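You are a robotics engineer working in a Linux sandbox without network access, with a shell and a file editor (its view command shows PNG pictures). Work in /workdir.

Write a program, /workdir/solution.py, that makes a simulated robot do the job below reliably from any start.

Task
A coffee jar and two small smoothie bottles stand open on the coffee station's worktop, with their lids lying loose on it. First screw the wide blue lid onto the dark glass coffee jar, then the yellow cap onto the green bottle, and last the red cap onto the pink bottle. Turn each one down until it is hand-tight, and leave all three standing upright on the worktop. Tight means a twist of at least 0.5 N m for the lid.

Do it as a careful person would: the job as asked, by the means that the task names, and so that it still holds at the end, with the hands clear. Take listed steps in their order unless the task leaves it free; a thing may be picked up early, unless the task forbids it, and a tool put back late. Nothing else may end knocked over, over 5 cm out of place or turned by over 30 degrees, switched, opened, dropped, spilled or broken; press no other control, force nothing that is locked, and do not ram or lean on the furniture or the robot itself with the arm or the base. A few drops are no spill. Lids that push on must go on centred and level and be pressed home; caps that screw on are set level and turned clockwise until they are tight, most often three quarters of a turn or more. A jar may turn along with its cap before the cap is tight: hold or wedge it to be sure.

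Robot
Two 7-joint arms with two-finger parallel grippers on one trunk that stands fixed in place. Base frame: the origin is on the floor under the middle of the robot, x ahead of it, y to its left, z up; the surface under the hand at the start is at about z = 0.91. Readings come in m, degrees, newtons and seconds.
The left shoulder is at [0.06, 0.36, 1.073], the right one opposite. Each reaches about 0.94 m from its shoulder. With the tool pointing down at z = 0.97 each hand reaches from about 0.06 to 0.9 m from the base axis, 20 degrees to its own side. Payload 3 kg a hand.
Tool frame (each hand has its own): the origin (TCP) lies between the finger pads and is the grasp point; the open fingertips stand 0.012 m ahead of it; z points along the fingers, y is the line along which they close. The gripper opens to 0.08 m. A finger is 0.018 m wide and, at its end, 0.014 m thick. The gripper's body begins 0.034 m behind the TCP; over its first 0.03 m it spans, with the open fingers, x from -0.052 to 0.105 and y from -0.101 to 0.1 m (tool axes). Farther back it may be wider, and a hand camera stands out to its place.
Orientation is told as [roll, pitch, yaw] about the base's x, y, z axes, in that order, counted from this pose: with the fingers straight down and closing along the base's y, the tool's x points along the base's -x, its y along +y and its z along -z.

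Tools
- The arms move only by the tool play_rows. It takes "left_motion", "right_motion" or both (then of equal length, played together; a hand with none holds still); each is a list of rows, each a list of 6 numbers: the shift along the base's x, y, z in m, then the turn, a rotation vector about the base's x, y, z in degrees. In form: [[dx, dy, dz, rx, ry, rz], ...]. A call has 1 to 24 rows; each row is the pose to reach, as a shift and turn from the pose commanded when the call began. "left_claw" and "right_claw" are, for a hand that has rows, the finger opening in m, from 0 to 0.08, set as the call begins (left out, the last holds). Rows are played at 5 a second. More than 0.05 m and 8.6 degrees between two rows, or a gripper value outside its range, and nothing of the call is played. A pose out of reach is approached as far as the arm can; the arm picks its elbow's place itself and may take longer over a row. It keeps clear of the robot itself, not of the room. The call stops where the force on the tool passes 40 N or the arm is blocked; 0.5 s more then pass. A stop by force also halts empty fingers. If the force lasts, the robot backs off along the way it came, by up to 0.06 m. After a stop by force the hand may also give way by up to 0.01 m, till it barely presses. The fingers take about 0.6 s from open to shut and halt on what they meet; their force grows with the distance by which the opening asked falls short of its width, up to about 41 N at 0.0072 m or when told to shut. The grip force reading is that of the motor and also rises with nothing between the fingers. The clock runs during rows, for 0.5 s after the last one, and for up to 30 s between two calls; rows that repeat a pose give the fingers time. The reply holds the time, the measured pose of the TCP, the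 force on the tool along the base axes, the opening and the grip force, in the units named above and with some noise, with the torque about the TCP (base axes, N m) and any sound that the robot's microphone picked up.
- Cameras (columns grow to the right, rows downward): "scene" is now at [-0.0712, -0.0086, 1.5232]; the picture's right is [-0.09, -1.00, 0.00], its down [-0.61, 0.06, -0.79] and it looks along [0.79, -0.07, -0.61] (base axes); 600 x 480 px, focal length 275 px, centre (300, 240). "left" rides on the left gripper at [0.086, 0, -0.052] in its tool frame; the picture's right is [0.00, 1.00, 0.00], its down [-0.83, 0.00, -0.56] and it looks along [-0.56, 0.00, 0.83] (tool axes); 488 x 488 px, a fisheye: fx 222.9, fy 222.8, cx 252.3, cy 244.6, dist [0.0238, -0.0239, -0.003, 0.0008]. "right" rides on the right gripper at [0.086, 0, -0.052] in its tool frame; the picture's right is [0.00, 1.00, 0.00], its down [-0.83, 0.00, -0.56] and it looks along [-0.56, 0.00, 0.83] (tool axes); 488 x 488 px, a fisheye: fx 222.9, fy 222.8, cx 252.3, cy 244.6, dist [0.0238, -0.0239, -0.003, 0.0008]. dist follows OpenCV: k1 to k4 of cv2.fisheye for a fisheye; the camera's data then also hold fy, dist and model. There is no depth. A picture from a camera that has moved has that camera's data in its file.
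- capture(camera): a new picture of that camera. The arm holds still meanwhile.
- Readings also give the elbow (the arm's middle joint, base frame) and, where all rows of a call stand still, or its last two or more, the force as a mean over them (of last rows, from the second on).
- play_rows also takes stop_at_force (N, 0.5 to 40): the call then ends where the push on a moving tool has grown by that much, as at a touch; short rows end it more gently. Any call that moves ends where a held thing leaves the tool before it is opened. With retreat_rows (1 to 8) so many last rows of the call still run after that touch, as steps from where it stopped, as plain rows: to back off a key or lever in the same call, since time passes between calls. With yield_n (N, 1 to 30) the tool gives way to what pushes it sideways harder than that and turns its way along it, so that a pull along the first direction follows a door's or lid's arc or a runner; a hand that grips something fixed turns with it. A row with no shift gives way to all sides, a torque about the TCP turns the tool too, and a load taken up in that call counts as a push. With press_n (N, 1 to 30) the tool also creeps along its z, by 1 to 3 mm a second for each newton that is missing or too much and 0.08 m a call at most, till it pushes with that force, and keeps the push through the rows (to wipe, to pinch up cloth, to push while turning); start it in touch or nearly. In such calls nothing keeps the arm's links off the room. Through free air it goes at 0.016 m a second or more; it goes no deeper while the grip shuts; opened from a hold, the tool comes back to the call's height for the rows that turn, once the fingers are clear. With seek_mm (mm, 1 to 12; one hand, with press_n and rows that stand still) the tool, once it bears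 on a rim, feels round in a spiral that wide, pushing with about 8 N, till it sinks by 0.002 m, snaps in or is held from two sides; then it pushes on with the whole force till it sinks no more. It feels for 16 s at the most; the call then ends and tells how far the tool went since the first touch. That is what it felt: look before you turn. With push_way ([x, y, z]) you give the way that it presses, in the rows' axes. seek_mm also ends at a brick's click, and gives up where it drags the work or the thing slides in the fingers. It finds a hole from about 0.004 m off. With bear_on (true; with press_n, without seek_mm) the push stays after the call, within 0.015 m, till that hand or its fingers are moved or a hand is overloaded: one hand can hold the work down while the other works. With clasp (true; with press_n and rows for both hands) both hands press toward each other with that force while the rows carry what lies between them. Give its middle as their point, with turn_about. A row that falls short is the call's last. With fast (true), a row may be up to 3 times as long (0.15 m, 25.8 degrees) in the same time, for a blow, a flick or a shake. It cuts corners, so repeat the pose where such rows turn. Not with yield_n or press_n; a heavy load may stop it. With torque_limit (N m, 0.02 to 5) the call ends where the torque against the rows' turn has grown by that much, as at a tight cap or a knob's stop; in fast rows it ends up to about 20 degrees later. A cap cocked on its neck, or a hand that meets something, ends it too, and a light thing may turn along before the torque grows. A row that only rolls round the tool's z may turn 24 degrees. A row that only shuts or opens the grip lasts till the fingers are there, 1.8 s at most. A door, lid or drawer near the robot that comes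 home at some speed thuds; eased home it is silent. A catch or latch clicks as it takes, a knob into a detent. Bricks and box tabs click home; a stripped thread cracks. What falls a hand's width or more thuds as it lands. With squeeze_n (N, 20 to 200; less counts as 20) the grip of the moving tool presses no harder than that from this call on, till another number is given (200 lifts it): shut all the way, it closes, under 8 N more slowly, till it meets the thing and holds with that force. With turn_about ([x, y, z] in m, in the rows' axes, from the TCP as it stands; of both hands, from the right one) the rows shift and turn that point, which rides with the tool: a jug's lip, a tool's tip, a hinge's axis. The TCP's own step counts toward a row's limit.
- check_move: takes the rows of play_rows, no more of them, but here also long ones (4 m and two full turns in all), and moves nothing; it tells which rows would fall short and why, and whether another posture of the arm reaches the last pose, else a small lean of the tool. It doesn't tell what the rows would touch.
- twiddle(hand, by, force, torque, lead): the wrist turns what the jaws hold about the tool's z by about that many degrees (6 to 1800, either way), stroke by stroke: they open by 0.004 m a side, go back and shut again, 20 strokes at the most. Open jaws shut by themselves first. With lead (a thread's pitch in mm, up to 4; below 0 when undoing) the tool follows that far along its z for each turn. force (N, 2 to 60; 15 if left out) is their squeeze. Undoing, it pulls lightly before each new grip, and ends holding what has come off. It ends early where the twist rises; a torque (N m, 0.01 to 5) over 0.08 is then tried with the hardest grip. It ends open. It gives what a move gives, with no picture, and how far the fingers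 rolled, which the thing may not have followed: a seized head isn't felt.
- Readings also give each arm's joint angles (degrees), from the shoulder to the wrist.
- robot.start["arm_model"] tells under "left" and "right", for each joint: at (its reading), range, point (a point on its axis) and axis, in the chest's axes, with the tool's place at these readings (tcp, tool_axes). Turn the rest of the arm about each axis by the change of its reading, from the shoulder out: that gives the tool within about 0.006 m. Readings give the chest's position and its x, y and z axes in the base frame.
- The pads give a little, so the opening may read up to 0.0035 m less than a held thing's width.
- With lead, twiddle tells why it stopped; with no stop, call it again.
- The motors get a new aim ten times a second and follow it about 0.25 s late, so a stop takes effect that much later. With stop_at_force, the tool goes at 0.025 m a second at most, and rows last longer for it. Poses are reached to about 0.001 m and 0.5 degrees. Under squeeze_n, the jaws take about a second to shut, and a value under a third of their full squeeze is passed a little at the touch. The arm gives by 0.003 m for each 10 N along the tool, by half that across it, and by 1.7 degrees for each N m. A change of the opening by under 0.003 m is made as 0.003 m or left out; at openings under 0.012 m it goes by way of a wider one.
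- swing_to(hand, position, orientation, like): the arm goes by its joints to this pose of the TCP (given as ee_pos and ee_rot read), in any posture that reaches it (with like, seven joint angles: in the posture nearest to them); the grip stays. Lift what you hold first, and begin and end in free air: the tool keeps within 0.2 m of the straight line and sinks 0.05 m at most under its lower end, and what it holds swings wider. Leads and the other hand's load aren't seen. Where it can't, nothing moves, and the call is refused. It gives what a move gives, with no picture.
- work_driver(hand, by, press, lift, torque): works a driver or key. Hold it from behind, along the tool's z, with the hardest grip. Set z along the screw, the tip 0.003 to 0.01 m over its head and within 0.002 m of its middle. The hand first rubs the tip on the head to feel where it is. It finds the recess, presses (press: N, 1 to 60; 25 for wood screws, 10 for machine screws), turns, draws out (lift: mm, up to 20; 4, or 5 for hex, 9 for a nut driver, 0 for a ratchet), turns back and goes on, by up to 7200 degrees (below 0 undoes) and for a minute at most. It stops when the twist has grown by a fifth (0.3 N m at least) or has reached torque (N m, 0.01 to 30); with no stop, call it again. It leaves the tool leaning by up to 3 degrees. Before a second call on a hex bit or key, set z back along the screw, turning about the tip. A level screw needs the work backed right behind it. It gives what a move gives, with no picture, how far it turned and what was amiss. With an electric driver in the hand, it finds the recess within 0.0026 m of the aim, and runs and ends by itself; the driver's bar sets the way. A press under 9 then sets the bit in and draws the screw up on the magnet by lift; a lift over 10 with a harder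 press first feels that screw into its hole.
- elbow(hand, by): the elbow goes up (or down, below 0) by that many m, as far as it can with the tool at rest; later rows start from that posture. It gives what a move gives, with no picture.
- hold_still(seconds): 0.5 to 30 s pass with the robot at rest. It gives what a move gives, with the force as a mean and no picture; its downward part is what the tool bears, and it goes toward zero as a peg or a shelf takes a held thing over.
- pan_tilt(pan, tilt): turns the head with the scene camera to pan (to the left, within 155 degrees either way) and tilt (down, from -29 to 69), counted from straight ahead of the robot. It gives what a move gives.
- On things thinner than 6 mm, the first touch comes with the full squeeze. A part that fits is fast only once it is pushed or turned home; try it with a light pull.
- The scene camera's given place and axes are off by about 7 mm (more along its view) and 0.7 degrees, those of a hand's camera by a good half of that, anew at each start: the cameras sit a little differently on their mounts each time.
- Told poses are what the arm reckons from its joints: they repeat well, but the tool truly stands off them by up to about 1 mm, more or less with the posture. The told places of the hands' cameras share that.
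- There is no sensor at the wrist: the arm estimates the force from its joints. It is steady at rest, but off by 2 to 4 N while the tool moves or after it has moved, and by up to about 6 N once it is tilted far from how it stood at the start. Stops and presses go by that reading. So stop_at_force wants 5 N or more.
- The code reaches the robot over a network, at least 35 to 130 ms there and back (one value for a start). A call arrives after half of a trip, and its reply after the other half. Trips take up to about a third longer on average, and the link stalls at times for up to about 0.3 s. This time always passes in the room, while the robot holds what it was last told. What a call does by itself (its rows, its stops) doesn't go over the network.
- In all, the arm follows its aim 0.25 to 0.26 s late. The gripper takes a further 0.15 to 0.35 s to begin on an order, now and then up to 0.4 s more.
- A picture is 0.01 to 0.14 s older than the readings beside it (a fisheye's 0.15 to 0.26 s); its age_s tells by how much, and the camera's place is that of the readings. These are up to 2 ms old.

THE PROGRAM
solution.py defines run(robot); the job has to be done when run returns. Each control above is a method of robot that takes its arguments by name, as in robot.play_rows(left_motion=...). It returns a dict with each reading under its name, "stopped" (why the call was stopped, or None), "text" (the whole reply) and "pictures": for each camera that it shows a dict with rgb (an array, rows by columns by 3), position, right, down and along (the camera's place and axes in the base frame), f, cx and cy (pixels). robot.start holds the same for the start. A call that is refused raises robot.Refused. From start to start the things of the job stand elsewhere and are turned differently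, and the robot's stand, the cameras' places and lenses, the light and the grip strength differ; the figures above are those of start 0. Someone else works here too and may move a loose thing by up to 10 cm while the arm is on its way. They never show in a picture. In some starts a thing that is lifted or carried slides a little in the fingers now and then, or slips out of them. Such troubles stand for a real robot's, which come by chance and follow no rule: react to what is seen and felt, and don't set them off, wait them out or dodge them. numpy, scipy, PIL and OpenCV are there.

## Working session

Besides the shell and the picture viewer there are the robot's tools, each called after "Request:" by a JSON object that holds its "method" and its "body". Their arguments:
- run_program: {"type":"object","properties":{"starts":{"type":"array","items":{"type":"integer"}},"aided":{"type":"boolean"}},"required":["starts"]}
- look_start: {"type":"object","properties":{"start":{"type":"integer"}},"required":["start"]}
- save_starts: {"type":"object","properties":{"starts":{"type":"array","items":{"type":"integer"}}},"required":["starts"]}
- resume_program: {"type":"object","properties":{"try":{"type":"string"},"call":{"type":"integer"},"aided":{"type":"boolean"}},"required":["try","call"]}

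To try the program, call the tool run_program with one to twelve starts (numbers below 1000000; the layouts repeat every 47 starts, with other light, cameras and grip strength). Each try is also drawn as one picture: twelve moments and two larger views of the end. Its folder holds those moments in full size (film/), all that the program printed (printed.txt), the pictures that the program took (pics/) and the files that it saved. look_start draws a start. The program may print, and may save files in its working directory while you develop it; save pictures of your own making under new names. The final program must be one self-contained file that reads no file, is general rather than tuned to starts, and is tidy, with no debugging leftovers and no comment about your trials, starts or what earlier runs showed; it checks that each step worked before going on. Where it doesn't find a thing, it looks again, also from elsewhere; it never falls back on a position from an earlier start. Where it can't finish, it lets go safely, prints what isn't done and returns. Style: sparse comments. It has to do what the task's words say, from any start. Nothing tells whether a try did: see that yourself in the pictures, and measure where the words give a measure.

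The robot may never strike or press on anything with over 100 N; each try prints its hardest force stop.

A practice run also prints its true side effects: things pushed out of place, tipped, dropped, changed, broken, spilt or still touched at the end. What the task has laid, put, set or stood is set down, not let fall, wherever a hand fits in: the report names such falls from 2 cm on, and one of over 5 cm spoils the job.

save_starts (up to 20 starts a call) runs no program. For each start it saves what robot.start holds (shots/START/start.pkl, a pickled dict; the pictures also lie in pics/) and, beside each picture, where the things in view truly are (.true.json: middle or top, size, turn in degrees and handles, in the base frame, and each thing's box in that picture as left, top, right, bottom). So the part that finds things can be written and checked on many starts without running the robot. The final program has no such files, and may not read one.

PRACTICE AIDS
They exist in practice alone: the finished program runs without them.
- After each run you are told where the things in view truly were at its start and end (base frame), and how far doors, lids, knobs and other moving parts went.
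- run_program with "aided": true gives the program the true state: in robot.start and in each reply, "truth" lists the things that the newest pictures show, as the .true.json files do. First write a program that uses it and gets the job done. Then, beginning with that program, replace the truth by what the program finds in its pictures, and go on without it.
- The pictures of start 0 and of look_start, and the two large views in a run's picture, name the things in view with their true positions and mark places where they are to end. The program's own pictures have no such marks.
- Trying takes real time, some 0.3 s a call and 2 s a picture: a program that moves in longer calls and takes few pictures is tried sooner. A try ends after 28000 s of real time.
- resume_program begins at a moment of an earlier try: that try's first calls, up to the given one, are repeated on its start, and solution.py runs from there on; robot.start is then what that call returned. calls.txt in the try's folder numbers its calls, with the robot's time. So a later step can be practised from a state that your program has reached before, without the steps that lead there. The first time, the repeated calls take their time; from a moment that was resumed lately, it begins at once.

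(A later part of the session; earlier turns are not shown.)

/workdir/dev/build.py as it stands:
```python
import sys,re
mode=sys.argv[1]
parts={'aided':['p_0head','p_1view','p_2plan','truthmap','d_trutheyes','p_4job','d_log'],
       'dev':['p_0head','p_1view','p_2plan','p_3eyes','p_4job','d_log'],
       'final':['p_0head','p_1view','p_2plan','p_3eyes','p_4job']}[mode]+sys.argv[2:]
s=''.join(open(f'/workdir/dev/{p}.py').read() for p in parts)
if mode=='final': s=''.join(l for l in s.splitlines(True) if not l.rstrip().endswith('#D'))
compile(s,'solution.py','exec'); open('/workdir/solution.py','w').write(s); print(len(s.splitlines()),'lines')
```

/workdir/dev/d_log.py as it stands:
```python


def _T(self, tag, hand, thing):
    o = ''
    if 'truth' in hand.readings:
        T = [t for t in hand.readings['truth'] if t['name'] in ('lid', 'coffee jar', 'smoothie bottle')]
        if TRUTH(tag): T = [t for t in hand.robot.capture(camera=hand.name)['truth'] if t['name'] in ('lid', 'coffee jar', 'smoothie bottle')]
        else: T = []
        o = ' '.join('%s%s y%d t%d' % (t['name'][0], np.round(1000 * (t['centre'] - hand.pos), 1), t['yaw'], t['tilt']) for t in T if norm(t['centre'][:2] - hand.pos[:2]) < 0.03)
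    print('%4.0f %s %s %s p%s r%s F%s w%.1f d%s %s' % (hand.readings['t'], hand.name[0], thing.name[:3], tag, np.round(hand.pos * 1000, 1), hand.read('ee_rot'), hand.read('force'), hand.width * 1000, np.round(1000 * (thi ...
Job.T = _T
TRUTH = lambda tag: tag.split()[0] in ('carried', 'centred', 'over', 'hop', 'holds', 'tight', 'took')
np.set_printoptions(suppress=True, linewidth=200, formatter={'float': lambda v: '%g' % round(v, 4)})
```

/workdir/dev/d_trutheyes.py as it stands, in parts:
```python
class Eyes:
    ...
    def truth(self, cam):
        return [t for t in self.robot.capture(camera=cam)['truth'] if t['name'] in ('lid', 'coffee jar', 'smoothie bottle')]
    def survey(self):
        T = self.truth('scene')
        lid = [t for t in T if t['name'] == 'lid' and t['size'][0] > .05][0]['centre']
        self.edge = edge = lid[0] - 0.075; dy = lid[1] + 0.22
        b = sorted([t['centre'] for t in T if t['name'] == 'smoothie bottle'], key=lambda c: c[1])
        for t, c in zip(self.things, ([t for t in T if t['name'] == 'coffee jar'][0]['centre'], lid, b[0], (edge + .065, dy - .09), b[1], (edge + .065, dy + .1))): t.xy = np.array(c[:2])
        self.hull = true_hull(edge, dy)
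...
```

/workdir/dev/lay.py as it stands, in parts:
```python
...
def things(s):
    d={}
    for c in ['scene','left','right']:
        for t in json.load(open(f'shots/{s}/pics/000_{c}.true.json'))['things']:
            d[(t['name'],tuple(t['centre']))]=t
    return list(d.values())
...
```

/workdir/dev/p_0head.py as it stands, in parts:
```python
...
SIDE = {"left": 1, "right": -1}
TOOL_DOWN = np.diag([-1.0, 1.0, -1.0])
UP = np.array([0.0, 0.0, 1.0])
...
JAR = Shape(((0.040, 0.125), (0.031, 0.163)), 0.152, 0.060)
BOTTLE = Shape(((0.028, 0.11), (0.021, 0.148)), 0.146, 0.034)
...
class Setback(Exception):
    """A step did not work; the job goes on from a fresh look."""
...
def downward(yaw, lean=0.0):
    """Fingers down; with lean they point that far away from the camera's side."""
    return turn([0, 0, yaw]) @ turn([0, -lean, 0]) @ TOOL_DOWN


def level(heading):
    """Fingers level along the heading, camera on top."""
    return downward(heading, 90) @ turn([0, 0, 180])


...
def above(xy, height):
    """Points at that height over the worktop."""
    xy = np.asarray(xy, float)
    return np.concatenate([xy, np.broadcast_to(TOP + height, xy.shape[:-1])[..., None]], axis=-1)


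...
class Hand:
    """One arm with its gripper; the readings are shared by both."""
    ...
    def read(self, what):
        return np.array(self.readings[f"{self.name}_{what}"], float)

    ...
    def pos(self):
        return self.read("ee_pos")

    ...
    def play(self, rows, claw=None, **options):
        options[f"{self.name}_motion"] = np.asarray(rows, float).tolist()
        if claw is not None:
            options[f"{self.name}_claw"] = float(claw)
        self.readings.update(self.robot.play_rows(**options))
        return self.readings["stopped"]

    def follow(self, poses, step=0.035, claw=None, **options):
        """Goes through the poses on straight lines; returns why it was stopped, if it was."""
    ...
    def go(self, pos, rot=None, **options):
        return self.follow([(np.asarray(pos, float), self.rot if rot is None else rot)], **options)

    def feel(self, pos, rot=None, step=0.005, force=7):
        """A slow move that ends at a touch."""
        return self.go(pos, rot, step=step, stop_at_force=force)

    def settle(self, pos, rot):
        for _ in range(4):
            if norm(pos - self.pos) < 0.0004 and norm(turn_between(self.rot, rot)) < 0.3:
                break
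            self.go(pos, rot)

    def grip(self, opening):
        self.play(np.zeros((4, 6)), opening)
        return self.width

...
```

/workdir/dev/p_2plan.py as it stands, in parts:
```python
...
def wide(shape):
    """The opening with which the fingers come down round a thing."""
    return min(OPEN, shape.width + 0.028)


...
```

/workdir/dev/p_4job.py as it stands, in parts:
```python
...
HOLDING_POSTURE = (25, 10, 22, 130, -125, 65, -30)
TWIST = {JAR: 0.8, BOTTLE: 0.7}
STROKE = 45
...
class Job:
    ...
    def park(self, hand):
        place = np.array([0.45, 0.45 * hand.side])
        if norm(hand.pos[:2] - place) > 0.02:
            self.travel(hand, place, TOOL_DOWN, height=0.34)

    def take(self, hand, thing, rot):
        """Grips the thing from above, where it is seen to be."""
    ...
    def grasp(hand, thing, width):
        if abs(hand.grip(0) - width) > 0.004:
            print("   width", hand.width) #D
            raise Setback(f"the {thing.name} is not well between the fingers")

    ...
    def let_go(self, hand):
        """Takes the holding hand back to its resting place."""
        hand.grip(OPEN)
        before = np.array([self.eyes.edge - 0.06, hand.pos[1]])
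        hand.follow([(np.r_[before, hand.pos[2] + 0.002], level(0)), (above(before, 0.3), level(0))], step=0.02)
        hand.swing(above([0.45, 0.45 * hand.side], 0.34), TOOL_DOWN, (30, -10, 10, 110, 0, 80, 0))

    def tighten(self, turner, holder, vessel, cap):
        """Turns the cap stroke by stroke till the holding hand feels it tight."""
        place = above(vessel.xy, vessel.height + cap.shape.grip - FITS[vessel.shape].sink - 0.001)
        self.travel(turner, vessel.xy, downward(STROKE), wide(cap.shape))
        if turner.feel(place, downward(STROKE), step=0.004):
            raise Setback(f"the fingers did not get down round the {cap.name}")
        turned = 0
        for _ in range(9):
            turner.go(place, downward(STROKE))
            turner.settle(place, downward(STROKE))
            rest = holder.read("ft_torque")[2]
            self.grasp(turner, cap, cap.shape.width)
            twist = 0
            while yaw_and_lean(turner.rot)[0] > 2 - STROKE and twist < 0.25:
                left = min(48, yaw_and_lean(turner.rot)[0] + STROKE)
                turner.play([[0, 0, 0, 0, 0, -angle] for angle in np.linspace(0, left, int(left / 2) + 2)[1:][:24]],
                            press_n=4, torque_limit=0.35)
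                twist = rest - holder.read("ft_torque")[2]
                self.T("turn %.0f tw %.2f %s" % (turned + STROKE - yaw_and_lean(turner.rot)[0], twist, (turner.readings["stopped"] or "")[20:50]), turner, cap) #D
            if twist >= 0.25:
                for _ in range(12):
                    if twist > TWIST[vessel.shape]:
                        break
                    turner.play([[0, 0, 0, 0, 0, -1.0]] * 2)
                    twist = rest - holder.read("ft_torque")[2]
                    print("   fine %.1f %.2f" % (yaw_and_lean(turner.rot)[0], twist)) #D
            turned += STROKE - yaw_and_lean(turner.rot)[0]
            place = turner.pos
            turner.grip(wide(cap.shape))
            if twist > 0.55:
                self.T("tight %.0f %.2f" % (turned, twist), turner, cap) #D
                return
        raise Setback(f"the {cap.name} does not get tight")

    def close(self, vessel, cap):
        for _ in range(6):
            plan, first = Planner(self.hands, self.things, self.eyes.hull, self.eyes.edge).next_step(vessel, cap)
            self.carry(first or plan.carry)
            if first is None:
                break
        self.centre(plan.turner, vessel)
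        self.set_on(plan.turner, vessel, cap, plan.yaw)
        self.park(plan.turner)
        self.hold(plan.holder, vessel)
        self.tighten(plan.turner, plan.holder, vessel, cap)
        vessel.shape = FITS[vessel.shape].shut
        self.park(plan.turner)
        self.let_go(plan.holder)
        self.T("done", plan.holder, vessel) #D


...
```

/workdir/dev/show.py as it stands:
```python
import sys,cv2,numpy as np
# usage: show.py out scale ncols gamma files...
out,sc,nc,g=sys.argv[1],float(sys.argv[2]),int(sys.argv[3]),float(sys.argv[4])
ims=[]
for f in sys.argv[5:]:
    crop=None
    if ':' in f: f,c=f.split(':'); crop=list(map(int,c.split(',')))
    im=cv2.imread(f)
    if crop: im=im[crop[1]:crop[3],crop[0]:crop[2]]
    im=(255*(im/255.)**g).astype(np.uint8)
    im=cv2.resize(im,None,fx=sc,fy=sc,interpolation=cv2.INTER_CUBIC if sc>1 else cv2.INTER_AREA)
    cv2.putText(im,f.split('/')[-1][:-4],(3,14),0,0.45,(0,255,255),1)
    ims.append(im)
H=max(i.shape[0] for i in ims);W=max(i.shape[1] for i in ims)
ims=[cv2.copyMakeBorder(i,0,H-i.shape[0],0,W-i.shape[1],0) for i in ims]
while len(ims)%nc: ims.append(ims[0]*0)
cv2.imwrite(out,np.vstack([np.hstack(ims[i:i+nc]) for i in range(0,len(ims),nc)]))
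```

Request:
{"method": "resume_program", "body": {"try": "runs/011_start3", "call": 137, "aided": true}}

```text
start 3: the program ran to its end; ended at 256 s after 30 calls; force stops 0; side effects: coffee jar is still touched; picture: runs/013_start3/film.png
truly, at the start (base frame, m): coffee jar middle [0.735, -0.15, 0.991], turned 80.0 degrees; smoothie bottle middle [0.662, -0.002, 0.984], turned -34.0 degrees; smoothie bottle middle [0.721, 0.133, 0.984], turned 80.0 degrees; pod coffee brewer lid middle [0.866, 0.245, 1.156], turned to -0.0 degrees (shut 0.0, open 100.0); lid middle [0.59, -0.22, 0.923], turned 90.0 degrees; slice of bread middle [0.626, 0.31, 0.923]; lid middle [0.58, 0.1, 0.917], turned 90.0 degrees; side plate middle [0.625, 0.31, 0.92], turned 90.0 degrees; kettle lid middle [0.937, -0.115, 1.125], turned to -0.0 degrees (shut 0.0, open 82.0); coffee pod middle [0.64, 0.43, 0.928], turned -90.0 degrees; kettle switch middle [0.839, -0.167, 0.948], turned to 0.0 degrees (shut 0.0, open 14.0); sugar bowl lid middle [0.785, 0.025, 0.986], turned 90.0 degrees; lid middle [0.58, -0.09, 0.917], turned 90.0 degrees; pod coffee brewer brew button middle [0.966, 0.205, 1.147], slid to -0.0 (shut 0.0, open 0.003); pod coffee brewer power button middle [0.966, 0.285, 1.147], slid to -0.0 (shut 0.0, open 0.003); coffee pod middle [0.62, 0.49, 0.928], turned -90.0 degrees
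truly, at the end (base frame, m): coffee jar middle [0.573, -0.008, 0.991], turned 69.0 degrees; smoothie bottle middle [0.704, 0.028, 0.984], turned -34.0 degrees; smoothie bottle middle [0.721, 0.133, 0.984], turned 80.0 degrees; lid middle [0.573, -0.008, 1.063], turned 171.0 degrees; lid middle [0.58, -0.09, 0.917], turned 90.0 degrees; lid middle [0.58, 0.1, 0.917], turned 90.0 degrees; sugar bowl lid middle [0.785, 0.025, 0.986], turned 90.0 degrees; sugar bowl middle [0.785, 0.025, 0.942], turned 90.0 degrees; kettle switch middle [0.839, -0.167, 0.948], turned to 0.0 degrees (shut 0.0, open 14.0); slice of bread middle [0.626, 0.31, 0.923]; side plate middle [0.625, 0.31, 0.92], turned 90.0 degrees; top coffee station drawer middle [0.763, 0.229, 0.787], slid to 0.0 (shut 0.0, open 0.475); kettle base middle [0.936, -0.112, 0.921], turned -90.0 degrees; kettle middle [0.936, -0.143, 1.024], turned -90.0 degrees; pod coffee brewer lid middle [0.866, 0.245, 1.156], turned to -0.0 degrees (shut 0.0, open 100.0); brewer water tank middle [0.989, 0.118, 1.007], turned 90.0 degrees
truly, parts that move: pod coffee brewer lid turns from 0 (shut) to 100 (open) degrees: -0 at the start, -0 to -0 on the way, -0 at the end; kettle lid turns from 0 (shut) to 82 (open) degrees: -0 at the start, -0 to -0 on the way, -0 at the end; kettle switch turns from 0 (shut) to 14 (open) degrees: 0 at the start, 0 to 0 on the way, 0 at the end; pod coffee brewer brew button slides from 0 (shut) to 3 (open) mm: -0 at the start, -0 to -0 on the way, -0 at the end; pod coffee brewer power button slides from 0 (shut) to 3 (open) mm: -0 at the start, -0 to -0 on the way, -0 at the end; top coffee station drawer slides from 0 (shut) to 475 (open) mm: 0 at the start, 0 to 0 on the way, 0 at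 the end
 -0.7 TR 0.30 TL -0.19 FR [-0.9 -4.7 3.1] FL [-2.4 -1.9 0] [('c', 79.0), ('l', -172.0)]
0 Ryaw -31.2 Lyaw -0.8 TR 0.46 TL -0.19 FR [-0.3 -3.9 2.1] FL [-2 -1.6 0.1] 
1 Ryaw -33.2 Lyaw -0.8 TR 0.58 TL -0.17 FR [0.2 -3.5 3.5] FL [-2.1 -1.8 0.5] 
2 Ryaw -35.0 Lyaw -0.8 TR 0.40 TL -0.24 FR [0.1 -3.2 4.1] FL [-2.4 -2.1 0.2] 
3 Ryaw -37.1 Lyaw -0.8 TR 0.50 TL -0.18 FR [-1.8 -3.7 3.4] FL [-2 -2.3 0.1] 
4 Ryaw -39.0 Lyaw -0.8 TR 0.59 TL -0.18 FR [-0.2 -2.6 4.2] FL [-4.7 -1 0.9] [('c', 77.0), ('l', 179.0)]
5 Ryaw -40.2 Lyaw -1.3 TR 0.84 TL -0.57 FR [0.1 -2.9 2.8] FL [-6.4 1.8 1.6] 
6 Ryaw -41.9 Lyaw -1.6 TR 1.14 TL -0.58 FR [0.6 -3.1 3.4] FL [-8.1 1.5 2.4] 
7 Ryaw -44.3 Lyaw -1.6 TR 1.07 TL -0.69 FR [-1.6 -3.1 4.3] FL [-6.3 1.2 2.2] 
8 Ryaw -45.8 Lyaw -1.9 TR 1.24 TL -0.82 FR [-0.9 -3.1 3.5] FL [-4.7 0.7 2] 
9 Ryaw -47.6 Lyaw -1.9 TR 1.08 TL -0.83 FR [-1.6 -3.8 4.4] FL [-4.5 0.8 2.1] [('c', 72.0), ('l', 173.0)]
10 Ryaw -49.6 Lyaw -1.9 TR 1.14 TL -0.77 FR [-2.2 -2.8 2.9] FL [-4.9 0.5 2] 
11 Ryaw -52.3 Lyaw -1.5 TR 0.99 TL -0.67 FR [-2.1 -2.9 3.4] FL [-4.6 0 1.6] 
12 Ryaw -54.4 Lyaw -1.2 TR 0.82 TL -0.43 FR [-2.3 -1.9 2.8] FL [-4.9 -1 0.8] 
13 Ryaw -56.4 Lyaw -1.2 TR 0.75 TL -0.48 FR [-1.6 -1.8 3.5] FL [-4.8 -0.9 1.1] 
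14 Ryaw -58.0 Lyaw -1.7 TR 1.00 TL -0.70 FR [-0.1 -2.2 3] FL [-4.7 -0.4 1.2] [('c', 72.0), ('l', 174.0)]
15 Ryaw -59.4 Lyaw -2.1 TR 1.42 TL -0.94 FR [-1.3 -3.4 3.4] FL [-4.2 -0.2 1.1] 
16 Ryaw -61.2 Lyaw -2.3 TR 1.43 TL -1.06 FR [-3.3 -4.2 2.8] FL [-3.5 0.7 1] 
17 Ryaw -63.1 Lyaw -2.4 TR 1.61 TL -1.18 FR [-2.8 -4.8 3.4] FL [-3.5 1.5 1.2] 
18 Ryaw -65.0 Lyaw -2.6 TR 1.46 TL -1.20 FR [-3.4 -3.4 3] FL [-1.3 2.2 2.2] 
19 Ryaw -66.2 Lyaw -3.2 TR 2.01 TL -1.53 FR [-2.6 -4 3.3] FL [-1.5 2.8 3.4] [('c', 66.0), ('l', 168.0)]
20 Ryaw -67.2 Lyaw -4.0 TR 2.57 TL -1.95 FR [-1.4 -4.1 3.8] FL [-1.9 4.7 4.5] 
21 Ryaw -71.5 Lyaw -2.4 TR 1.58 TL -1.12 FR [-2.9 -1.1 4.1] FL [-2.3 0.9 2.5] 
open Ryaw -74.0 Lyaw -0.0 TR -0.07 TL 0.13 FR [0.7 1.1 -1.4] FL [-3.8 -1.6 2.5] [('c', 69.0), ('l', 171.0)]
['stopped', 'text', 't', 'left_ee_pos', 'left_ee_rot', 'left_force', 'left_ft_torque', 'left_gripper_width', 'left_grasp_force', 'left_joint angles', 'left_elbow', 'right_ee_pos', 'right_ee_rot', 'right_force', 'right_ft_torque', 'right_gripper_width', 'right_grasp_force', 'right_joint angles', 'right_elbow', "right joints allow a turn about the tool's z of", 'chest position', 'chest axes', 'head pan, tilt', 'truth', 'pictures', 'arm_model', 'left_mean force', 'right_mean force']
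```

```bash
cd /workdir/dev
python - <<'E'
s=open('p_4job.py').read()
a=s.index("        turned = 0\n"); b=s.index("    def close(")
s=s[:a]+'''        turned = 0
        for _ in range(8):
            turner.go(place, downward(STROKE))
            turner.settle(place, downward(STROKE))
            self.grasp(turner, cap, cap.shape.width)
            rest, twist, angle, firm = holder.read("ft_torque")[2], 0, 0, 0
            turner.play([[0, 0, -0.0008, 0, 0, 0]])
            while twist < TWIST and firm < 24 and angle < 2 * STROKE + (10 if firm else 0):
                step = 9 if twist < 0.2 else 3
                if turner.play([[0, 0, -PITCH * part / 360, 0, 0, -part] for part in (step / 2, step)]):
                    raise Setback(f"the hand was stopped while it turned the {cap.name}")
                twist = rest - holder.read("ft_torque")[2]
                angle, firm = angle + step, firm + step if twist > 0.6 else 0
                self.L("%d:%.2f" % (turned + angle, twist)) #D
            turned += angle
            place, loaded = turner.pos, holder.read("ft_torque")[2]
            turner.grip(wide(cap.shape))
            self.T("stroke drop %.2f" % (holder.read("ft_torque")[2] - loaded), turner, cap) #D
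            if holder.read("ft_torque")[2] - loaded > 0.6:
                self.T("tight %.0f %.2f" % (turned, twist), turner, cap) #D
                return
        raise Setback(f"the {cap.name} does not get tight")

'''+s[b:]
s=s.replace("TWIST = {JAR: 0.8, BOTTLE: 0.7}","TWIST = 0.8\nPITCH = 0.0045")
s=s.replace('''        hand.follow([(np.r_[before, hand.pos[2] + 0.002], level(0)), (above(before, 0.3), level(0))], step=0.02)
''','''        if hand.feel(np.r_[before, hand.pos[2] + 0.001], level(0), force=8):
            raise Setback("holder stuck")
        hand.go(above(before, 0.3), level(0))
''')
open('p_4job.py','w').write(s)
s=open('d_log.py').read()
s+='''Job.L = lambda self, text: print(text, end=' ')
_log, _print = open('log.txt', 'w'), print
def print(*a, **k):
    _print(*a, **k, file=_log, flush=True)
    if str(a[0]).startswith(('SETBACK', 'Not done')): _print(*a)
'''
open('d_log.py','w').write(s)
E
python build.py aided
```

```text
827 lines
```

Request:
{"method": "run_program", "body": {"starts": [3,25], "aided": true}}

```text
start 3: the program ran to its end; ended at 316 s after 200 calls; force stops 0; side effects: smoothie bottle tipped; smoothie bottle was pushed out of place; picture: runs/014_start3/film.png
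truly, at the start (base frame, m): coffee jar middle [0.735, -0.15, 0.991], turned 80.0 degrees; smoothie bottle middle [0.662, -0.002, 0.984], turned -34.0 degrees; smoothie bottle middle [0.721, 0.133, 0.984], turned 80.0 degrees; pod coffee brewer lid middle [0.866, 0.245, 1.156], turned to -0.0 degrees (shut 0.0, open 100.0); lid middle [0.59, -0.22, 0.923], turned 90.0 degrees; slice of bread middle [0.626, 0.31, 0.923]; lid middle [0.58, 0.1, 0.917], turned 90.0 degrees; side plate middle [0.625, 0.31, 0.92], turned 90.0 degrees; kettle lid middle [0.937, -0.115, 1.125], turned to -0.0 degrees (shut 0.0, open 82.0); coffee pod middle [0.64, 0.43, 0.928], turned -90.0 degrees; kettle switch middle [0.839, -0.167, 0.948], turned to 0.0 degrees (shut 0.0, open 14.0); sugar bowl lid middle [0.785, 0.025, 0.986], turned 90.0 degrees; lid middle [0.58, -0.09, 0.917], turned 90.0 degrees; pod coffee brewer brew button middle [0.966, 0.205, 1.147], slid to -0.0 (shut 0.0, open 0.003); pod coffee brewer power button middle [0.966, 0.285, 1.147], slid to -0.0 (shut 0.0, open 0.003); coffee pod middle [0.62, 0.49, 0.928], turned -90.0 degrees
truly, at the end (base frame, m): coffee jar middle [0.682, -0.083, 0.991], turned 77.0 degrees; smoothie bottle middle [0.54, 0.015, 0.938], turned -90.0 degrees; smoothie bottle middle [0.721, 0.133, 0.984], turned 80.0 degrees; lid middle [0.682, -0.083, 1.063], turned 177.0 degrees; lid middle [0.58, 0.104, 0.917], turned 90.0 degrees; lid middle [0.58, -0.09, 0.917], turned 90.0 degrees; sugar bowl lid middle [0.785, 0.025, 0.986], turned 90.0 degrees; sugar bowl middle [0.785, 0.025, 0.942], turned 90.0 degrees; slice of bread middle [0.626, 0.31, 0.923]; side plate middle [0.625, 0.31, 0.92], turned 90.0 degrees; pod coffee brewer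 lid middle [0.866, 0.245, 1.156], turned to -0.0 degrees (shut 0.0, open 100.0); kettle switch middle [0.839, -0.167, 0.948], turned to 0.0 degrees (shut 0.0, open 14.0); kettle lid middle [0.937, -0.115, 1.125], turned to -0.0 degrees (shut 0.0, open 82.0); kettle middle [0.936, -0.143, 1.024], turned -90.0 degrees; top coffee station drawer middle [0.763, 0.229, 0.787], slid to 0.0 (shut 0.0, open 0.475); kettle base middle [0.936, -0.112, 0.921], turned -90.0 degrees
truly, parts that move: pod coffee brewer lid turns from 0 (shut) to 100 (open) degrees: -0 at the start, -0 to -0 on the way, -0 at the end; kettle lid turns from 0 (shut) to 82 (open) degrees: -0 at the start, -0 to -0 on the way, -0 at the end; kettle switch turns from 0 (shut) to 14 (open) degrees: 0 at the start, 0 to 0 on the way, 0 at the end; pod coffee brewer brew button slides from 0 (shut) to 3 (open) mm: -0 at the start, -0 to -0 on the way, -0 at the end; pod coffee brewer power button slides from 0 (shut) to 3 (open) mm: -0 at the start, -0 to -0 on the way, -0 at the end; top coffee station drawer slides from 0 (shut) to 475 (open) mm: 0 at the start, 0 to 0 on the way, 0 at the end; toaster browning dial turns from 0 (shut) to 250 (open) degrees: 100 at the start, 100 to 100 on the way, 100 at the end
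SETBACK green bottle MOVED [0.5758 0.0323] [0.54 0.015]

start 25: the program crashed; ended at 7 s after 3 calls; force stops 0; side effects: none; picture: runs/014_start25/film.png
truly, at the start (base frame, m): coffee jar middle [0.803, -0.128, 0.991], turned 57.0 degrees; smoothie bottle middle [0.62, 0.05, 0.984], turned 28.0 degrees; smoothie bottle middle [0.725, 0.199, 0.984], turned 65.0 degrees; lid middle [0.64, -0.17, 0.923], turned 90.0 degrees; lid middle [0.63, 0.15, 0.917], turned 90.0 degrees; pod coffee brewer lid middle [0.915, 0.295, 1.156], turned to -0.0 degrees (shut 0.0, open 100.0); lid middle [0.63, -0.04, 0.917], turned 90.0 degrees; slice of bread middle [0.675, 0.361, 0.923]; side plate middle [0.675, 0.36, 0.92], turned 90.0 degrees; sugar bowl lid middle [0.835, 0.075, 0.986], turned 90.0 degrees; sugar bowl middle [0.835, 0.075, 0.942], turned 90.0 degrees; coffee pod middle [0.69, 0.48, 0.928], turned -90.0 degrees; kettle switch middle [0.889, -0.117, 0.948], turned to 0.0 degrees (shut 0.0, open 14.0); pod coffee brewer brew button middle [1.016, 0.255, 1.147], slid to -0.0 (shut 0.0, open 0.003); kettle lid middle [0.987, -0.065, 1.125], turned to -0.0 degrees (shut 0.0, open 82.0); coffee pod middle [0.67, 0.54, 0.928], turned -90.0 degrees
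truly, at the end (base frame, m): coffee jar middle [0.803, -0.128, 0.991], turned 57.0 degrees; smoothie bottle middle [0.62, 0.05, 0.984], turned 28.0 degrees; smoothie bottle middle [0.725, 0.199, 0.984], turned 65.0 degrees; coffee pod middle [0.67, 0.54, 0.928], turned -90.0 degrees; coffee pod middle [0.69, 0.48, 0.928], turned -90.0 degrees; slice of bread middle [0.675, 0.361, 0.923]; side plate middle [0.675, 0.36, 0.92], turned 90.0 degrees
truly, parts that move: pod coffee brewer lid turns from 0 (shut) to 100 (open) degrees: -0 at the start, -0 to -0 on the way, -0 at the end; kettle switch turns from 0 (shut) to 14 (open) degrees: 0 at the start, 0 to 0 on the way, 0 at the end; pod coffee brewer brew button slides from 0 (shut) to 3 (open) mm: -0 at the start, -0 to -0 on the way, -0 at the end; kettle lid turns from 0 (shut) to 82 (open) degrees: -0 at the start, -0 to -0 on the way, -0 at the end
Traceback (most recent call last):
  File "solution.py", line 804, in run
    job.eyes.survey()
    ~~~~~~~~~~~~~~~^^
  File "solution.py", line 593, in survey
    lid = [t for t in T if t['name'] == 'lid' and t['size'][0] > .05][0]['centre']
          ~~~~~~~~~~~~~~~~~~~~~~~~~~~~~~~~~~~~~~~~~~~~~~~~~~~~~~~~~~~^^^
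IndexError: list index out of range
```

```bash
cd /workdir; tail -n +13 runs/014_start3/log.txt | cut -c1-260
```

```text
 114 r blu over p[575.4 -8.5 1118.2] r[0.3 0.1 0.2] F[-0.1 -0.6 -0.7] w65.5 d[13.9 -212.8] c[0.6 -0.5 -127.2] y80 t0 l[0.6 0.5 -5.2] y90 t1
 124 r blu hop [0 0] -19.6 p[575.2 -9 1071.8] r[-0.1 -0.1 0] F[0.7 1.7 2] w65.5 d[14.1 -212.3] c[0.8 0 -79.8] y80 t0 l[0.8 0 -4.8] y90 t0
 151 l cof holds p[567.9 -9 972.9] r[112.3 90 -68] F[-3.4 -3.9 0.1] w72.5 d[7.7 -0.3] c[8.1 0 18.1] y80 t0 l[8.1 0 93.1] y90 t0
9:0.07 18:0.00 27:0.05 36:0.01 45:-0.01 54:0.00 63:0.02 72:-0.01 81:0.04 90:0.03  178 r blu stroke drop 0.00 p[575.8 -9 1069.9] r[0.3 0 -44.8] F[0.6 1 -0.7] w80.0 d[13.5 -212.3] 
99:0.05 108:0.10 117:0.06 126:0.13 135:0.10 144:0.12 153:0.08 162:0.12 171:0.19 180:0.18  198 r blu stroke drop 0.07 p[575.3 -9.2 1067.8] r[0.2 -0.2 -45.3] F[-0.1 1.5 -1.3] w80.0 d[14 -212.1] 
189:-0.03 198:0.00 207:0.00 216:0.03 225:0.01 234:0.02 243:0.04 252:0.17 261:0.31 264:0.35 267:0.38 270:0.47  221 r blu stroke drop 0.47 p[575.5 -9.6 1067.8] r[0.2 0.1 -43.7] F[0.6 0 -0.8] w80.0 d[13.8 -211.7] 
279:0.60 282:0.91  233 r blu stroke drop 1.05 p[575.8 -10.1 1067.7] r[0 -0.1 36.1] F[0.8 -0.9 -1.9] w79.6 d[13.5 -211.2] 
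 233 r blu tight 282 0.91 p[575.8 -10.1 1067.7] r[0 -0.1 36.1] F[0.8 -0.9 -1.9] w79.6 d[13.5 -211.2] c[0.2 0.1 -75.7] y75 t0 l[0.2 0.1 -3.7] y175 t0
 252 l cof done p[450.2 450.1 1250.2] r[-0.1 -0.1 -0.1] F[-0.4 0 0.5] w80.0 d[125.4 -459.4] 
   plan green bottle 179 ('coffee jar', array([0.752, -0.084]))
 268 r cof took p[575.7 -10.3 1068.7] r[0.1 0.3 -0.1] F[1.4 0.6 -1.9] w65.0 d[-0.3 0.3] c[0.3 0.3 -77.7] y75 t0 l[0.3 0.3 -5.7] y175 t0
 277 r cof carried None p[751.2 -83.3 1074.6] r[0 0.2 -0.1] F[-0.4 0.4 -1.6] w64.1 d[-175.8 73.3] l[-8.2 0.3 -11.6] y177 t23
 280 r cof set p[752 -83 1074.3] r[-0.2 -0.1 -0.1] F[0.5 -0.1 -1.4] w80.0 d[-0.8 -0.3] 
   plan green bottle 14 None
 302 l gre took p[700.7 29.2 1056.1] r[-0.5 0.1 0.3] F[-2 0.3 -0.4] w34.8 d[-0 -0.4] s[2.3 -0.2 -72.1] y-34 t0
 308 l gre carried None p[575.8 32.3 1063.2] r[0.2 0.1 0.3] F[-0.7 -0.5 -1.9] w34.7 d[124.9 -3.5] s[29.2 -0.3 -74.2] y-35 t19
 312 l gre set p[576.3 32.6 1061] r[0 -0.4 0.1] F[-0.4 -0.8 0.7] w61.6 d[-0.5 -0.3] 
SETBACK green bottle MOVED [0.5758 0.0323] [0.54 0.015]
```

```bash
cd /workdir/dev; python - <<'E'
s=open('d_trutheyes.py').read()
s=s.replace("        T = self.truth('scene')\n","        T = list({tuple(t['centre']): t for t in self.truth('scene') + self.robot.start['truth'] + self.truth('right') if t['name'] in ('lid', 'coffee jar', 'smoothie bottle')}.values())\n")
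open('d_trutheyes.py','w').write(s)
E
cat > x2.py <<'E'

def run(robot):
    job = Job(robot)
    for hand in job.hands: job.park(hand)
    job.eyes.survey()
    L, R = job.hands
    green, cap = job.things[2], job.things[1]
    for hand, thing, lift, way in ((L, green, 0.03, [-0.03, 0, 0]), (R, cap, 0.03, [0.0, 0.03, 0]), (L, green, 0.03, [-0.03, 0, 0]), (R, cap, 0.03, [0.0, 0.03, 0])):
      try:
        job.take(hand, thing, TOOL_DOWN); p = hand.pos
        job.T('took', hand, thing)
        for k in range(7):
            s = hand.go(p + UP * lift + np.array(way) * (k % 2), TOOL_DOWN, step=0.006)
            job.T('carried %s' % s, hand, thing)
            if s: break
        hand.feel(p, step=0.003); job.T('carried down', hand, thing); hand.grip(wide(thing.shape))
      except Setback as e: print('SETBACK', e)
E
python build.py aided x2
```

```text
844 lines
```

Request:
{"method": "run_program", "body": {"starts": [3,25], "aided": true}}

```text
start 3: the program ran to its end; ended at 120 s after 91 calls; force stops 0; side effects: coffee jar/cap on the floor; picture: runs/015_start3/film.png
truly, at the start (base frame, m): coffee jar middle [0.735, -0.15, 0.991], turned 80.0 degrees; smoothie bottle middle [0.662, -0.002, 0.984], turned -34.0 degrees; smoothie bottle middle [0.721, 0.133, 0.984], turned 80.0 degrees; pod coffee brewer lid middle [0.866, 0.245, 1.156], turned to -0.0 degrees (shut 0.0, open 100.0); lid middle [0.59, -0.22, 0.923], turned 90.0 degrees; slice of bread middle [0.626, 0.31, 0.923]; lid middle [0.58, 0.1, 0.917], turned 90.0 degrees; side plate middle [0.625, 0.31, 0.92], turned 90.0 degrees; kettle lid middle [0.937, -0.115, 1.125], turned to -0.0 degrees (shut 0.0, open 82.0); coffee pod middle [0.64, 0.43, 0.928], turned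 -90.0 degrees; kettle switch middle [0.839, -0.167, 0.948], turned to 0.0 degrees (shut 0.0, open 14.0); sugar bowl lid middle [0.785, 0.025, 0.986], turned 90.0 degrees; lid middle [0.58, -0.09, 0.917], turned 90.0 degrees; pod coffee brewer brew button middle [0.966, 0.205, 1.147], slid to -0.0 (shut 0.0, open 0.003); pod coffee brewer power button middle [0.966, 0.285, 1.147], slid to -0.0 (shut 0.0, open 0.003); coffee pod middle [0.62, 0.49, 0.928], turned -90.0 degrees
truly, at the end (base frame, m): coffee jar middle [0.735, -0.15, 0.991], turned 80.0 degrees; smoothie bottle middle [0.663, -0.003, 0.984], turned -34.0 degrees; smoothie bottle middle [0.721, 0.133, 0.984], turned 80.0 degrees; lid middle [0.58, -0.09, 0.917], turned 90.0 degrees; kettle switch middle [0.839, -0.167, 0.948], turned to 0.0 degrees (shut 0.0, open 14.0); sugar bowl lid middle [0.785, 0.025, 0.986], turned 90.0 degrees; sugar bowl middle [0.785, 0.025, 0.942], turned 90.0 degrees; kettle lid middle [0.937, -0.115, 1.125], turned to -0.0 degrees (shut 0.0, open 82.0); coffee pod middle [0.62, 0.49, 0.928], turned -90.0 degrees; coffee pod middle [0.64, 0.43, 0.928], turned -90.0 degrees; lid middle [0.58, 0.1, 0.917], turned 90.0 degrees; kettle middle [0.936, -0.143, 1.024], turned -90.0 degrees; slice of bread middle [0.626, 0.31, 0.923]; side plate middle [0.625, 0.31, 0.92], turned 90.0 degrees; kettle base middle [0.936, -0.112, 0.921], turned -90.0 degrees
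truly, parts that move: pod coffee brewer lid turns from 0 (shut) to 100 (open) degrees: -0 at the start, -0 to -0 on the way, -0 at the end; kettle lid turns from 0 (shut) to 82 (open) degrees: -0 at the start, -0 to -0 on the way, -0 at the end; kettle switch turns from 0 (shut) to 14 (open) degrees: 0 at the start, 0 to 0 on the way, 0 at the end; pod coffee brewer brew button slides from 0 (shut) to 3 (open) mm: -0 at the start, -0 to -0 on the way, -0 at the end; pod coffee brewer power button slides from 0 (shut) to 3 (open) mm: -0 at the start, -0 to -0 on the way, -0 at the end; top coffee station drawer slides from 0 (shut) to 475 (open) mm: 0 at the start, 0 to 0 on the way, 0 at the end
SETBACK blue lid MOVED [0.5895 -0.2196] [0.58 -0.09]

start 25: the program ran to its end; ended at 129 s after 88 calls; force stops 0; side effects: smoothie bottle tipped; smoothie bottle was pushed out of place; smoothie bottle was dropped, not set down; picture: runs/015_start25/film.png
truly, at the start (base frame, m): coffee jar middle [0.803, -0.128, 0.991], turned 57.0 degrees; smoothie bottle middle [0.62, 0.05, 0.984], turned 28.0 degrees; smoothie bottle middle [0.725, 0.199, 0.984], turned 65.0 degrees; lid middle [0.64, -0.17, 0.923], turned 90.0 degrees; lid middle [0.63, 0.15, 0.917], turned 90.0 degrees; pod coffee brewer lid middle [0.915, 0.295, 1.156], turned to -0.0 degrees (shut 0.0, open 100.0); lid middle [0.63, -0.04, 0.917], turned 90.0 degrees; slice of bread middle [0.675, 0.361, 0.923]; side plate middle [0.675, 0.36, 0.92], turned 90.0 degrees; sugar bowl lid middle [0.835, 0.075, 0.986], turned 90.0 degrees; sugar bowl middle [0.835, 0.075, 0.942], turned 90.0 degrees; coffee pod middle [0.69, 0.48, 0.928], turned -90.0 degrees; kettle switch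 middle [0.889, -0.117, 0.948], turned to 0.0 degrees (shut 0.0, open 14.0); pod coffee brewer brew button middle [1.016, 0.255, 1.147], slid to -0.0 (shut 0.0, open 0.003); kettle lid middle [0.987, -0.065, 1.125], turned to -0.0 degrees (shut 0.0, open 82.0); coffee pod middle [0.67, 0.54, 0.928], turned -90.0 degrees
truly, at the end (base frame, m): coffee jar middle [0.803, -0.128, 0.991], turned 57.0 degrees; smoothie bottle middle [0.413, 0.538, 0.028], turned -59.0 degrees; smoothie bottle middle [0.725, 0.199, 0.984], turned 65.0 degrees; lid middle [0.641, -0.173, 0.923], turned 90.0 degrees; lid middle [0.63, -0.04, 0.917], turned 90.0 degrees; sugar bowl middle [0.835, 0.075, 0.942], turned 90.0 degrees; sugar bowl lid middle [0.835, 0.075, 0.986], turned 90.0 degrees; lid middle [0.63, 0.15, 0.917], turned 90.0 degrees; mug middle [0.85, -0.382, 0.787], turned 90.0 degrees; kettle middle [0.986, -0.093, 1.024], turned -90.0 degrees; kettle base middle [0.986, -0.062, 0.921], turned -90.0 degrees; coffee pod middle [0.67, 0.54, 0.928], turned -90.0 degrees; coffee pod middle [0.69, 0.48, 0.928], turned -90.0 degrees; slice of bread middle [0.675, 0.361, 0.923]; side plate middle [0.675, 0.36, 0.92], turned 90.0 degrees; kettle lid middle [0.987, -0.065, 1.125], turned to -0.0 degrees (shut 0.0, open 82.0)
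truly, parts that move: pod coffee brewer lid turns from 0 (shut) to 100 (open) degrees: -0 at the start, -0 to -0 on the way, -0 at the end; kettle switch turns from 0 (shut) to 14 (open) degrees: 0 at the start, 0 to 0 on the way, 0 at the end; pod coffee brewer brew button slides from 0 (shut) to 3 (open) mm: -0 at the start, -0 to -0 on the way, -0 at the end; kettle lid turns from 0 (shut) to 82 (open) degrees: -0 at the start, -0 to -0 on the way, -0 at the end; top coffee station drawer slides from 0 (shut) to 475 (open) mm: 0 at the start, 0 to 0 on the way, 0 at the end
SETBACK green bottle MOVED [0.6201 0.0499] [0.725 0.199]
```

```bash
cd /workdir; for s in 3 25; do sed -E 's/ r\[[^]]*\]//; s/ d\[[^]]*\]//' runs/015_start$s/log.txt | cut -c1-200; done
```

```text
  21 l gre took p[662 -1.7 1055.5] F[-0.5 -0.4 0.2] w34.8 s[0 -0.3 -71.5] y-34 t0
  22 l gre carried None p[661.8 -1.8 1085.6] F[0 -0.8 -3.1] w34.8 s[0.2 -0.2 -71.6] y-34 t1
  24 l gre carried None p[632.2 -1.9 1085] F[-0.2 0.3 -3] w34.8 s[-0.2 -0.1 -71] y-34 t1
  26 l gre carried None p[661.9 -1.9 1085.7] F[-1.7 -0.4 -3.4] w34.8 s[0.1 -0.1 -70.7] y-34 t1
  27 l gre carried None p[632.1 -1.3 1086] F[0.6 -0.3 -2.9] w34.8 s[-0.1 0.3 -72] y-34 t1
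  29 l gre carried None p[661.5 -2 1085.6] F[-0.1 -0.1 -2.3] w34.8 s[0.5 0 -71.6] y-34 t1
  31 l gre carried None p[632.6 -1.4 1085.6] F[-0.3 -0.4 -2.2] w34.8 s[-0.6 0.4 -71.6] y-34 t1
  32 l gre carried None p[661.4 -1.3 1085.2] F[-0.8 0.3 -2.3] w34.8 s[0.6 -0.7 -71.2] y-34 t0
  35 l gre carried down p[662.6 -2.1 1055.8] F[-0.1 -0.1 -2.5] w34.8 s[0.4 -0.9 -71.8] y-34 t0
  62 r blu took p[589.3 -219.2 927.7] F[1.7 0.6 -0.3] w65.5 l[0.7 0.2 -4.7] y90 t0
  64 r blu carried None p[589.2 -219.1 958.3] F[-0.2 0.6 -2.1] w65.5 l[0.8 0.1 -4.3] y90 t1
  65 r blu carried None p[589 -188.7 957.3] F[2.1 -0.3 -2.6] w65.5 l[0 0.7 -4.3] y90 t1
  67 r blu carried None p[589.7 -220 958.1] F[-1.2 -0.3 -2.3] w65.5 l[0.3 0 -5.1] y90 t1
  69 r blu carried None p[588.8 -188.5 957.5] F[-0.3 -0.7 -1] w65.5 l[0.2 0.5 -4.5] y90 t0
  71 r blu carried None p[589.2 -219.4 957.9] F[0.7 -0.4 -1.1] w65.5 l[0.8 0.4 -4.9] y90 t0
  73 r blu carried None p[589.8 -189.7 957.4] F[1.3 -0.9 -1.4] w65.5 l[0.2 0.7 -4.4] y90 t1
  74 r blu carried None p[589.3 -218.8 957.8] F[1 0.1 0.4] w65.5 l[0.7 0.8 -4.8] y90 t1
  77 r blu carried down p[589.4 -219.4 928.1] F[0.2 0.2 1.7] w65.5 l[0.6 0.4 -5.1] y90 t1
  94 l gre took p[663 -1 1055.8] F[-0.6 -0.3 0.4] w34.8 s[-1 -1 -71.8] y-34 t0
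  96 l gre carried None p[662.9 -1.3 1085.7] F[0.6 -0.3 -4.3] w34.8 s[-0.9 -1.7 -71.7] y-34 t1
  98 l gre carried None p[633.5 -0.3 1086.5] F[-1.1 -0.5 -2.7] w34.8 s[-0.5 -0.7 -71.5] y-34 t0
 100 l gre carried None p[662.7 -1.5 1085.7] F[-1 0 -2.6] w34.8 s[-0.7 -0.5 -72.7] y-34 t0
 101 l gre carried None p[633.5 -0.7 1085.1] F[0 -1.4 -3.7] w34.8 s[-1.5 -1.3 -72.1] y-34 t1
 103 l gre carried None p[662.7 -0.7 1085.9] F[-1.8 -0.5 -2.7] w34.8 s[-0.7 -0.3 -71.9] y-34 t0
 104 l gre carried None p[632.9 -1.6 1086.4] F[-0.6 0.2 -3.3] w34.8 s[0.1 -0.4 -72.4] y-34 t0
 106 l gre carried None p[662.8 -0.9 1085.3] F[0.4 -1 -2.3] w34.8 s[-0.8 -1.1 -71.3] y-34 t1
 109 l gre carried down p[663.1 -0.9 1056.2] F[-0.7 0.2 -1.9] w34.8 s[-0.1 -1.1 -71.2] y-34 t1
SETBACK blue lid MOVED [0.5895 -0.2196] [0.58 -0.09]
  22 l gre took p[619.8 50.1 1056.6] F[0.4 0.3 -2.5] w34.7 s[0.2 -0.1 -72.6] y28 t0
  23 l gre carried None p[620 50.3 1086.2] F[-0.5 -0.3 -5.5] w34.7 s[0 0.7 -72.2] y28 t0
  26 l gre carried stopped in row 6 (left hand): the held thing left the tool; the commanded pose is now the measured one p[589.5 49.6 1087.1] F[0.3 -0.2 -1.5] w0.0 
  29 l gre carried down p[620.2 50.2 1056.8] F[-1.5 -0.4 -0.4] w0.0 
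  58 r blu took p[640 -169.7 927.8] F[-0.5 -0.5 -0.7] w65.9 l[0 -1.3 -4.8] y90 t0
  60 r blu carried None p[640.4 -169.8 958.4] F[0.4 -0.9 -1] w65.1 l[-0.4 -1.2 -6.4] y91 t0
  61 r blu carried None p[639.8 -140 957.2] F[0.4 -1.4 -1.2] w65.1 l[0.2 -1 -6.2] y91 t1
  63 r blu carried None p[639.6 -169.5 957.8] F[2.2 0.6 -1.4] w65.1 l[0.4 -1.5 -5.8] y90 t0
  65 r blu carried None p[639.7 -139.3 957.7] F[0.8 -2.7 -1.4] w65.1 l[0.3 -0.7 -5.7] y90 t0
  67 r blu carried None p[640.2 -170.8 957.6] F[-0.1 -0.5 -0.6] w65.1 l[-0.2 -1.2 -5.6] y90 t0
  69 r blu carried None p[640.3 -138.8 958.6] F[0.6 -1.9 -1.2] w65.1 l[-0.3 -1.2 -5.6] y90 t0
  70 r blu carried None p[639.6 -170 957.7] F[1.5 0.1 -1.5] w65.1 l[0.4 -1 -5.7] y90 t0
  73 r blu carried down p[640.5 -169.5 929] F[-0.8 -0.9 3.5] w65.1 l[0.5 -0.5 -6] y90 t0
SETBACK green bottle MOVED [0.6201 0.0499] [0.725 0.199]
 111 r blu took p[639.7 -171.3 927.8] F[0.7 -1.6 -1.7] w65.5 l[1.3 -0.7 -4.8] y90 t0
 113 r blu carried None p[639.5 -171.5 958.2] F[0.3 -2.1 -2.4] w65.5 l[0.5 -1.5 -4.2] y90 t1
 115 r blu carried None p[639.7 -141 957.4] F[0.1 -2.1 -1.2] w65.5 l[1.3 -1 -4.4] y90 t1
 117 r blu carried None p[639.8 -171.6 957.8] F[1.2 0.1 -0.4] w65.5 l[1.2 -1.4 -4.8] y90 t1
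 119 r blu carried None p[640.4 -140.9 957.8] F[-0.7 -1.1 -0.9] w65.5 l[0.6 -1.1 -4.8] y90 t0
 121 r blu carried None p[639.4 -171.9 958.1] F[0.6 1.4 -0.6] w65.5 l[0.6 -1.1 -4.1] y90 t0
 123 r blu carried None p[639.7 -141.2 958.4] F[0 -1.1 -1.8] w65.5 l[1.3 -0.8 -4.4] y90 t0
 125 r blu carried None p[639.8 -171 957.4] F[1.2 1.2 -2.1] w65.5 l[1.2 -1 -4.4] y90 t0
 127 r blu carried down p[640 -171.1 927.8] F[1.3 0.1 0.3] w65.5 l[1 -0.9 -4.8] y90 t0
```

```bash
cd /workdir; ls runs/015_start3/film runs/015_start3/pics | tr '\n' ' ' | cut -c1-900; sed -n 48,66p runs/015_start3/calls.txt | tr '\n' ';'
```

```text
runs/015_start3/film: 00_0s.png 01_6s.png 02_17s.png 03_29s.png 04_43s.png 05_55s.png 06_65s.png 07_77s.png 08_88s.png 09_100s.png 10_114s.png 11_120s.png  runs/015_start3/pics: 000_left.json 000_left.png 000_right.json 000_right.png 000_scene.json 000_scene.png 004_scene.json 004_scene.png 005_right.json 005_right.png 008_left.json 008_left.png 017_left.json 017_left.png 020_left.json 020_left.png 022_left.json 022_left.png 024_left.json 024_left.png 026_left.json 026_left.png 029_left.json 029_left.png 031_left.json 031_left.png 033_left.json 033_left.png 036_left.json 036_left.png 042_right.json 042_right.png 046_right.json 046_right.png 056_right.json 056_right.png 058_right.json 058_right.png 061_right.json 061_right.png 063_right.json 063_right.png 065_right.json 065_right.png 068_right.json 068_right.png 070_right.json 070_right.png 072_right.json 072_right.png 075_right.json 075_
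48 63.7 s capture;49 65.3 s play_rows;50 65.3 s capture;51 67.1 s play_rows;52 67.2 s capture;53 69.0 s play_rows;54 69.0 s capture;55 70.8 s play_rows;56 70.9 s capture;57 72.7 s play_rows;58 72.7 s capture;59 74.3 s play_rows;60 74.4 s capture;61 77.1 s play_rows;62 77.2 s capture;63 78.8 s play_rows;64 83.3 s play_rows;65 88.3 s play_rows;66 88.4 s capture;
```

```bash
cd /workdir; python dev/show.py dev/m.png 0.75 3 0.8 runs/015_start3/film/07_77s.png runs/015_start3/film/08_88s.png runs/015_start3/film/09_100s.png runs/015_start3/pics/072_right.png runs/015_start3/pics/075_right.png $(ls runs/015_start3/pics/*right.png | tail -1)
```

```text
(no output)
```

View /workdir/dev/m.png

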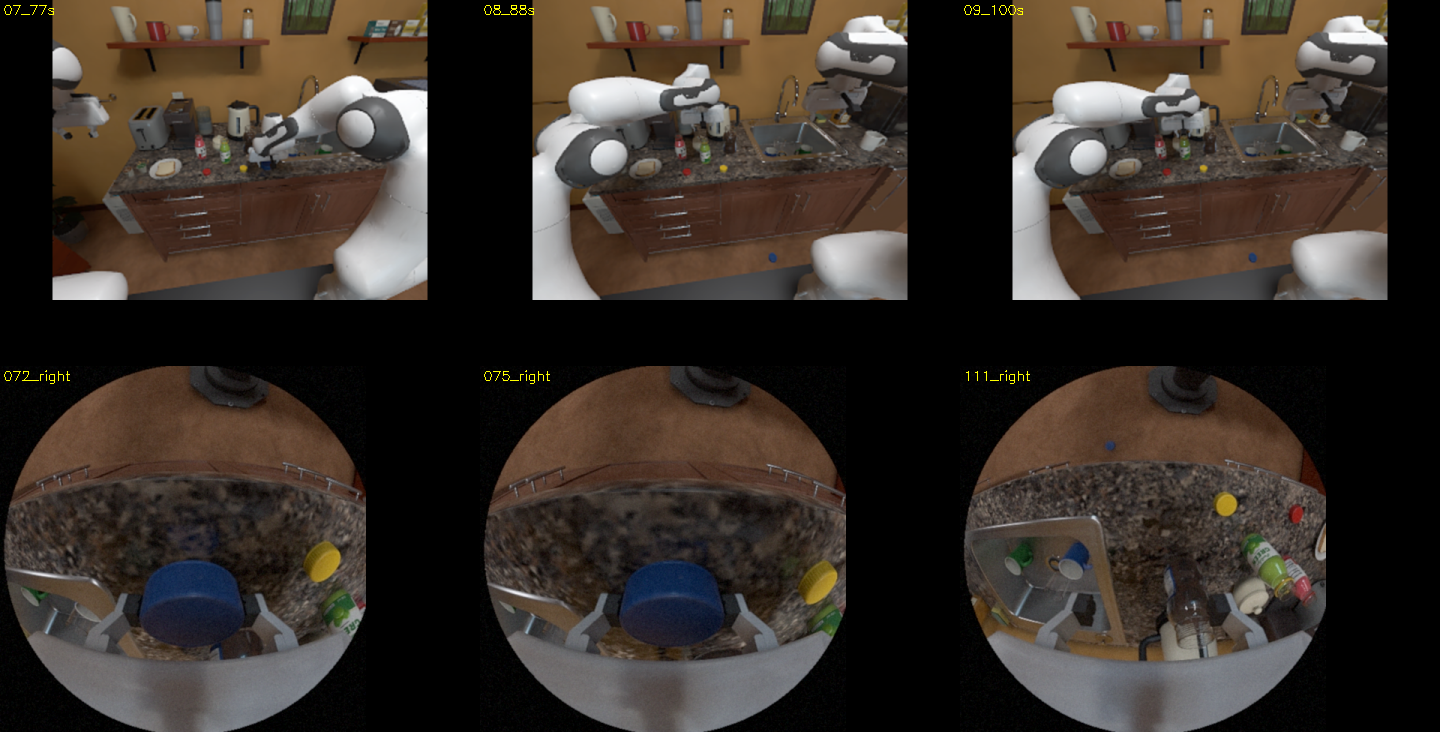

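```bash
cd /workdir; cat > dev/x1.py <<'E'

def run(robot):
    rd = dict(robot.start); L, R = [Hand(robot, rd, n) for n in SIDE]
    np.set_printoptions(suppress=True, linewidth=200, formatter={'float': lambda v: '%g' % round(v, 4)})
    def show(tag):
        o = [(t['centre'], t['tilt']) for t in robot.capture(camera='right')['truth'] if t['name'] == 'lid' and t['size'][0] > 0.05]
        print(tag, rd.get('t'), R.pos, R.width, R.read('force'), o)
    print(list(rd))
    show('open'); print(rd['text'][-300:])
    for k in range(4):
        R.go(R.pos + UP * 0.012); show(k)
E
cat dev/p_0head.py dev/x1.py > solution.py
```

```text
(no output)
```

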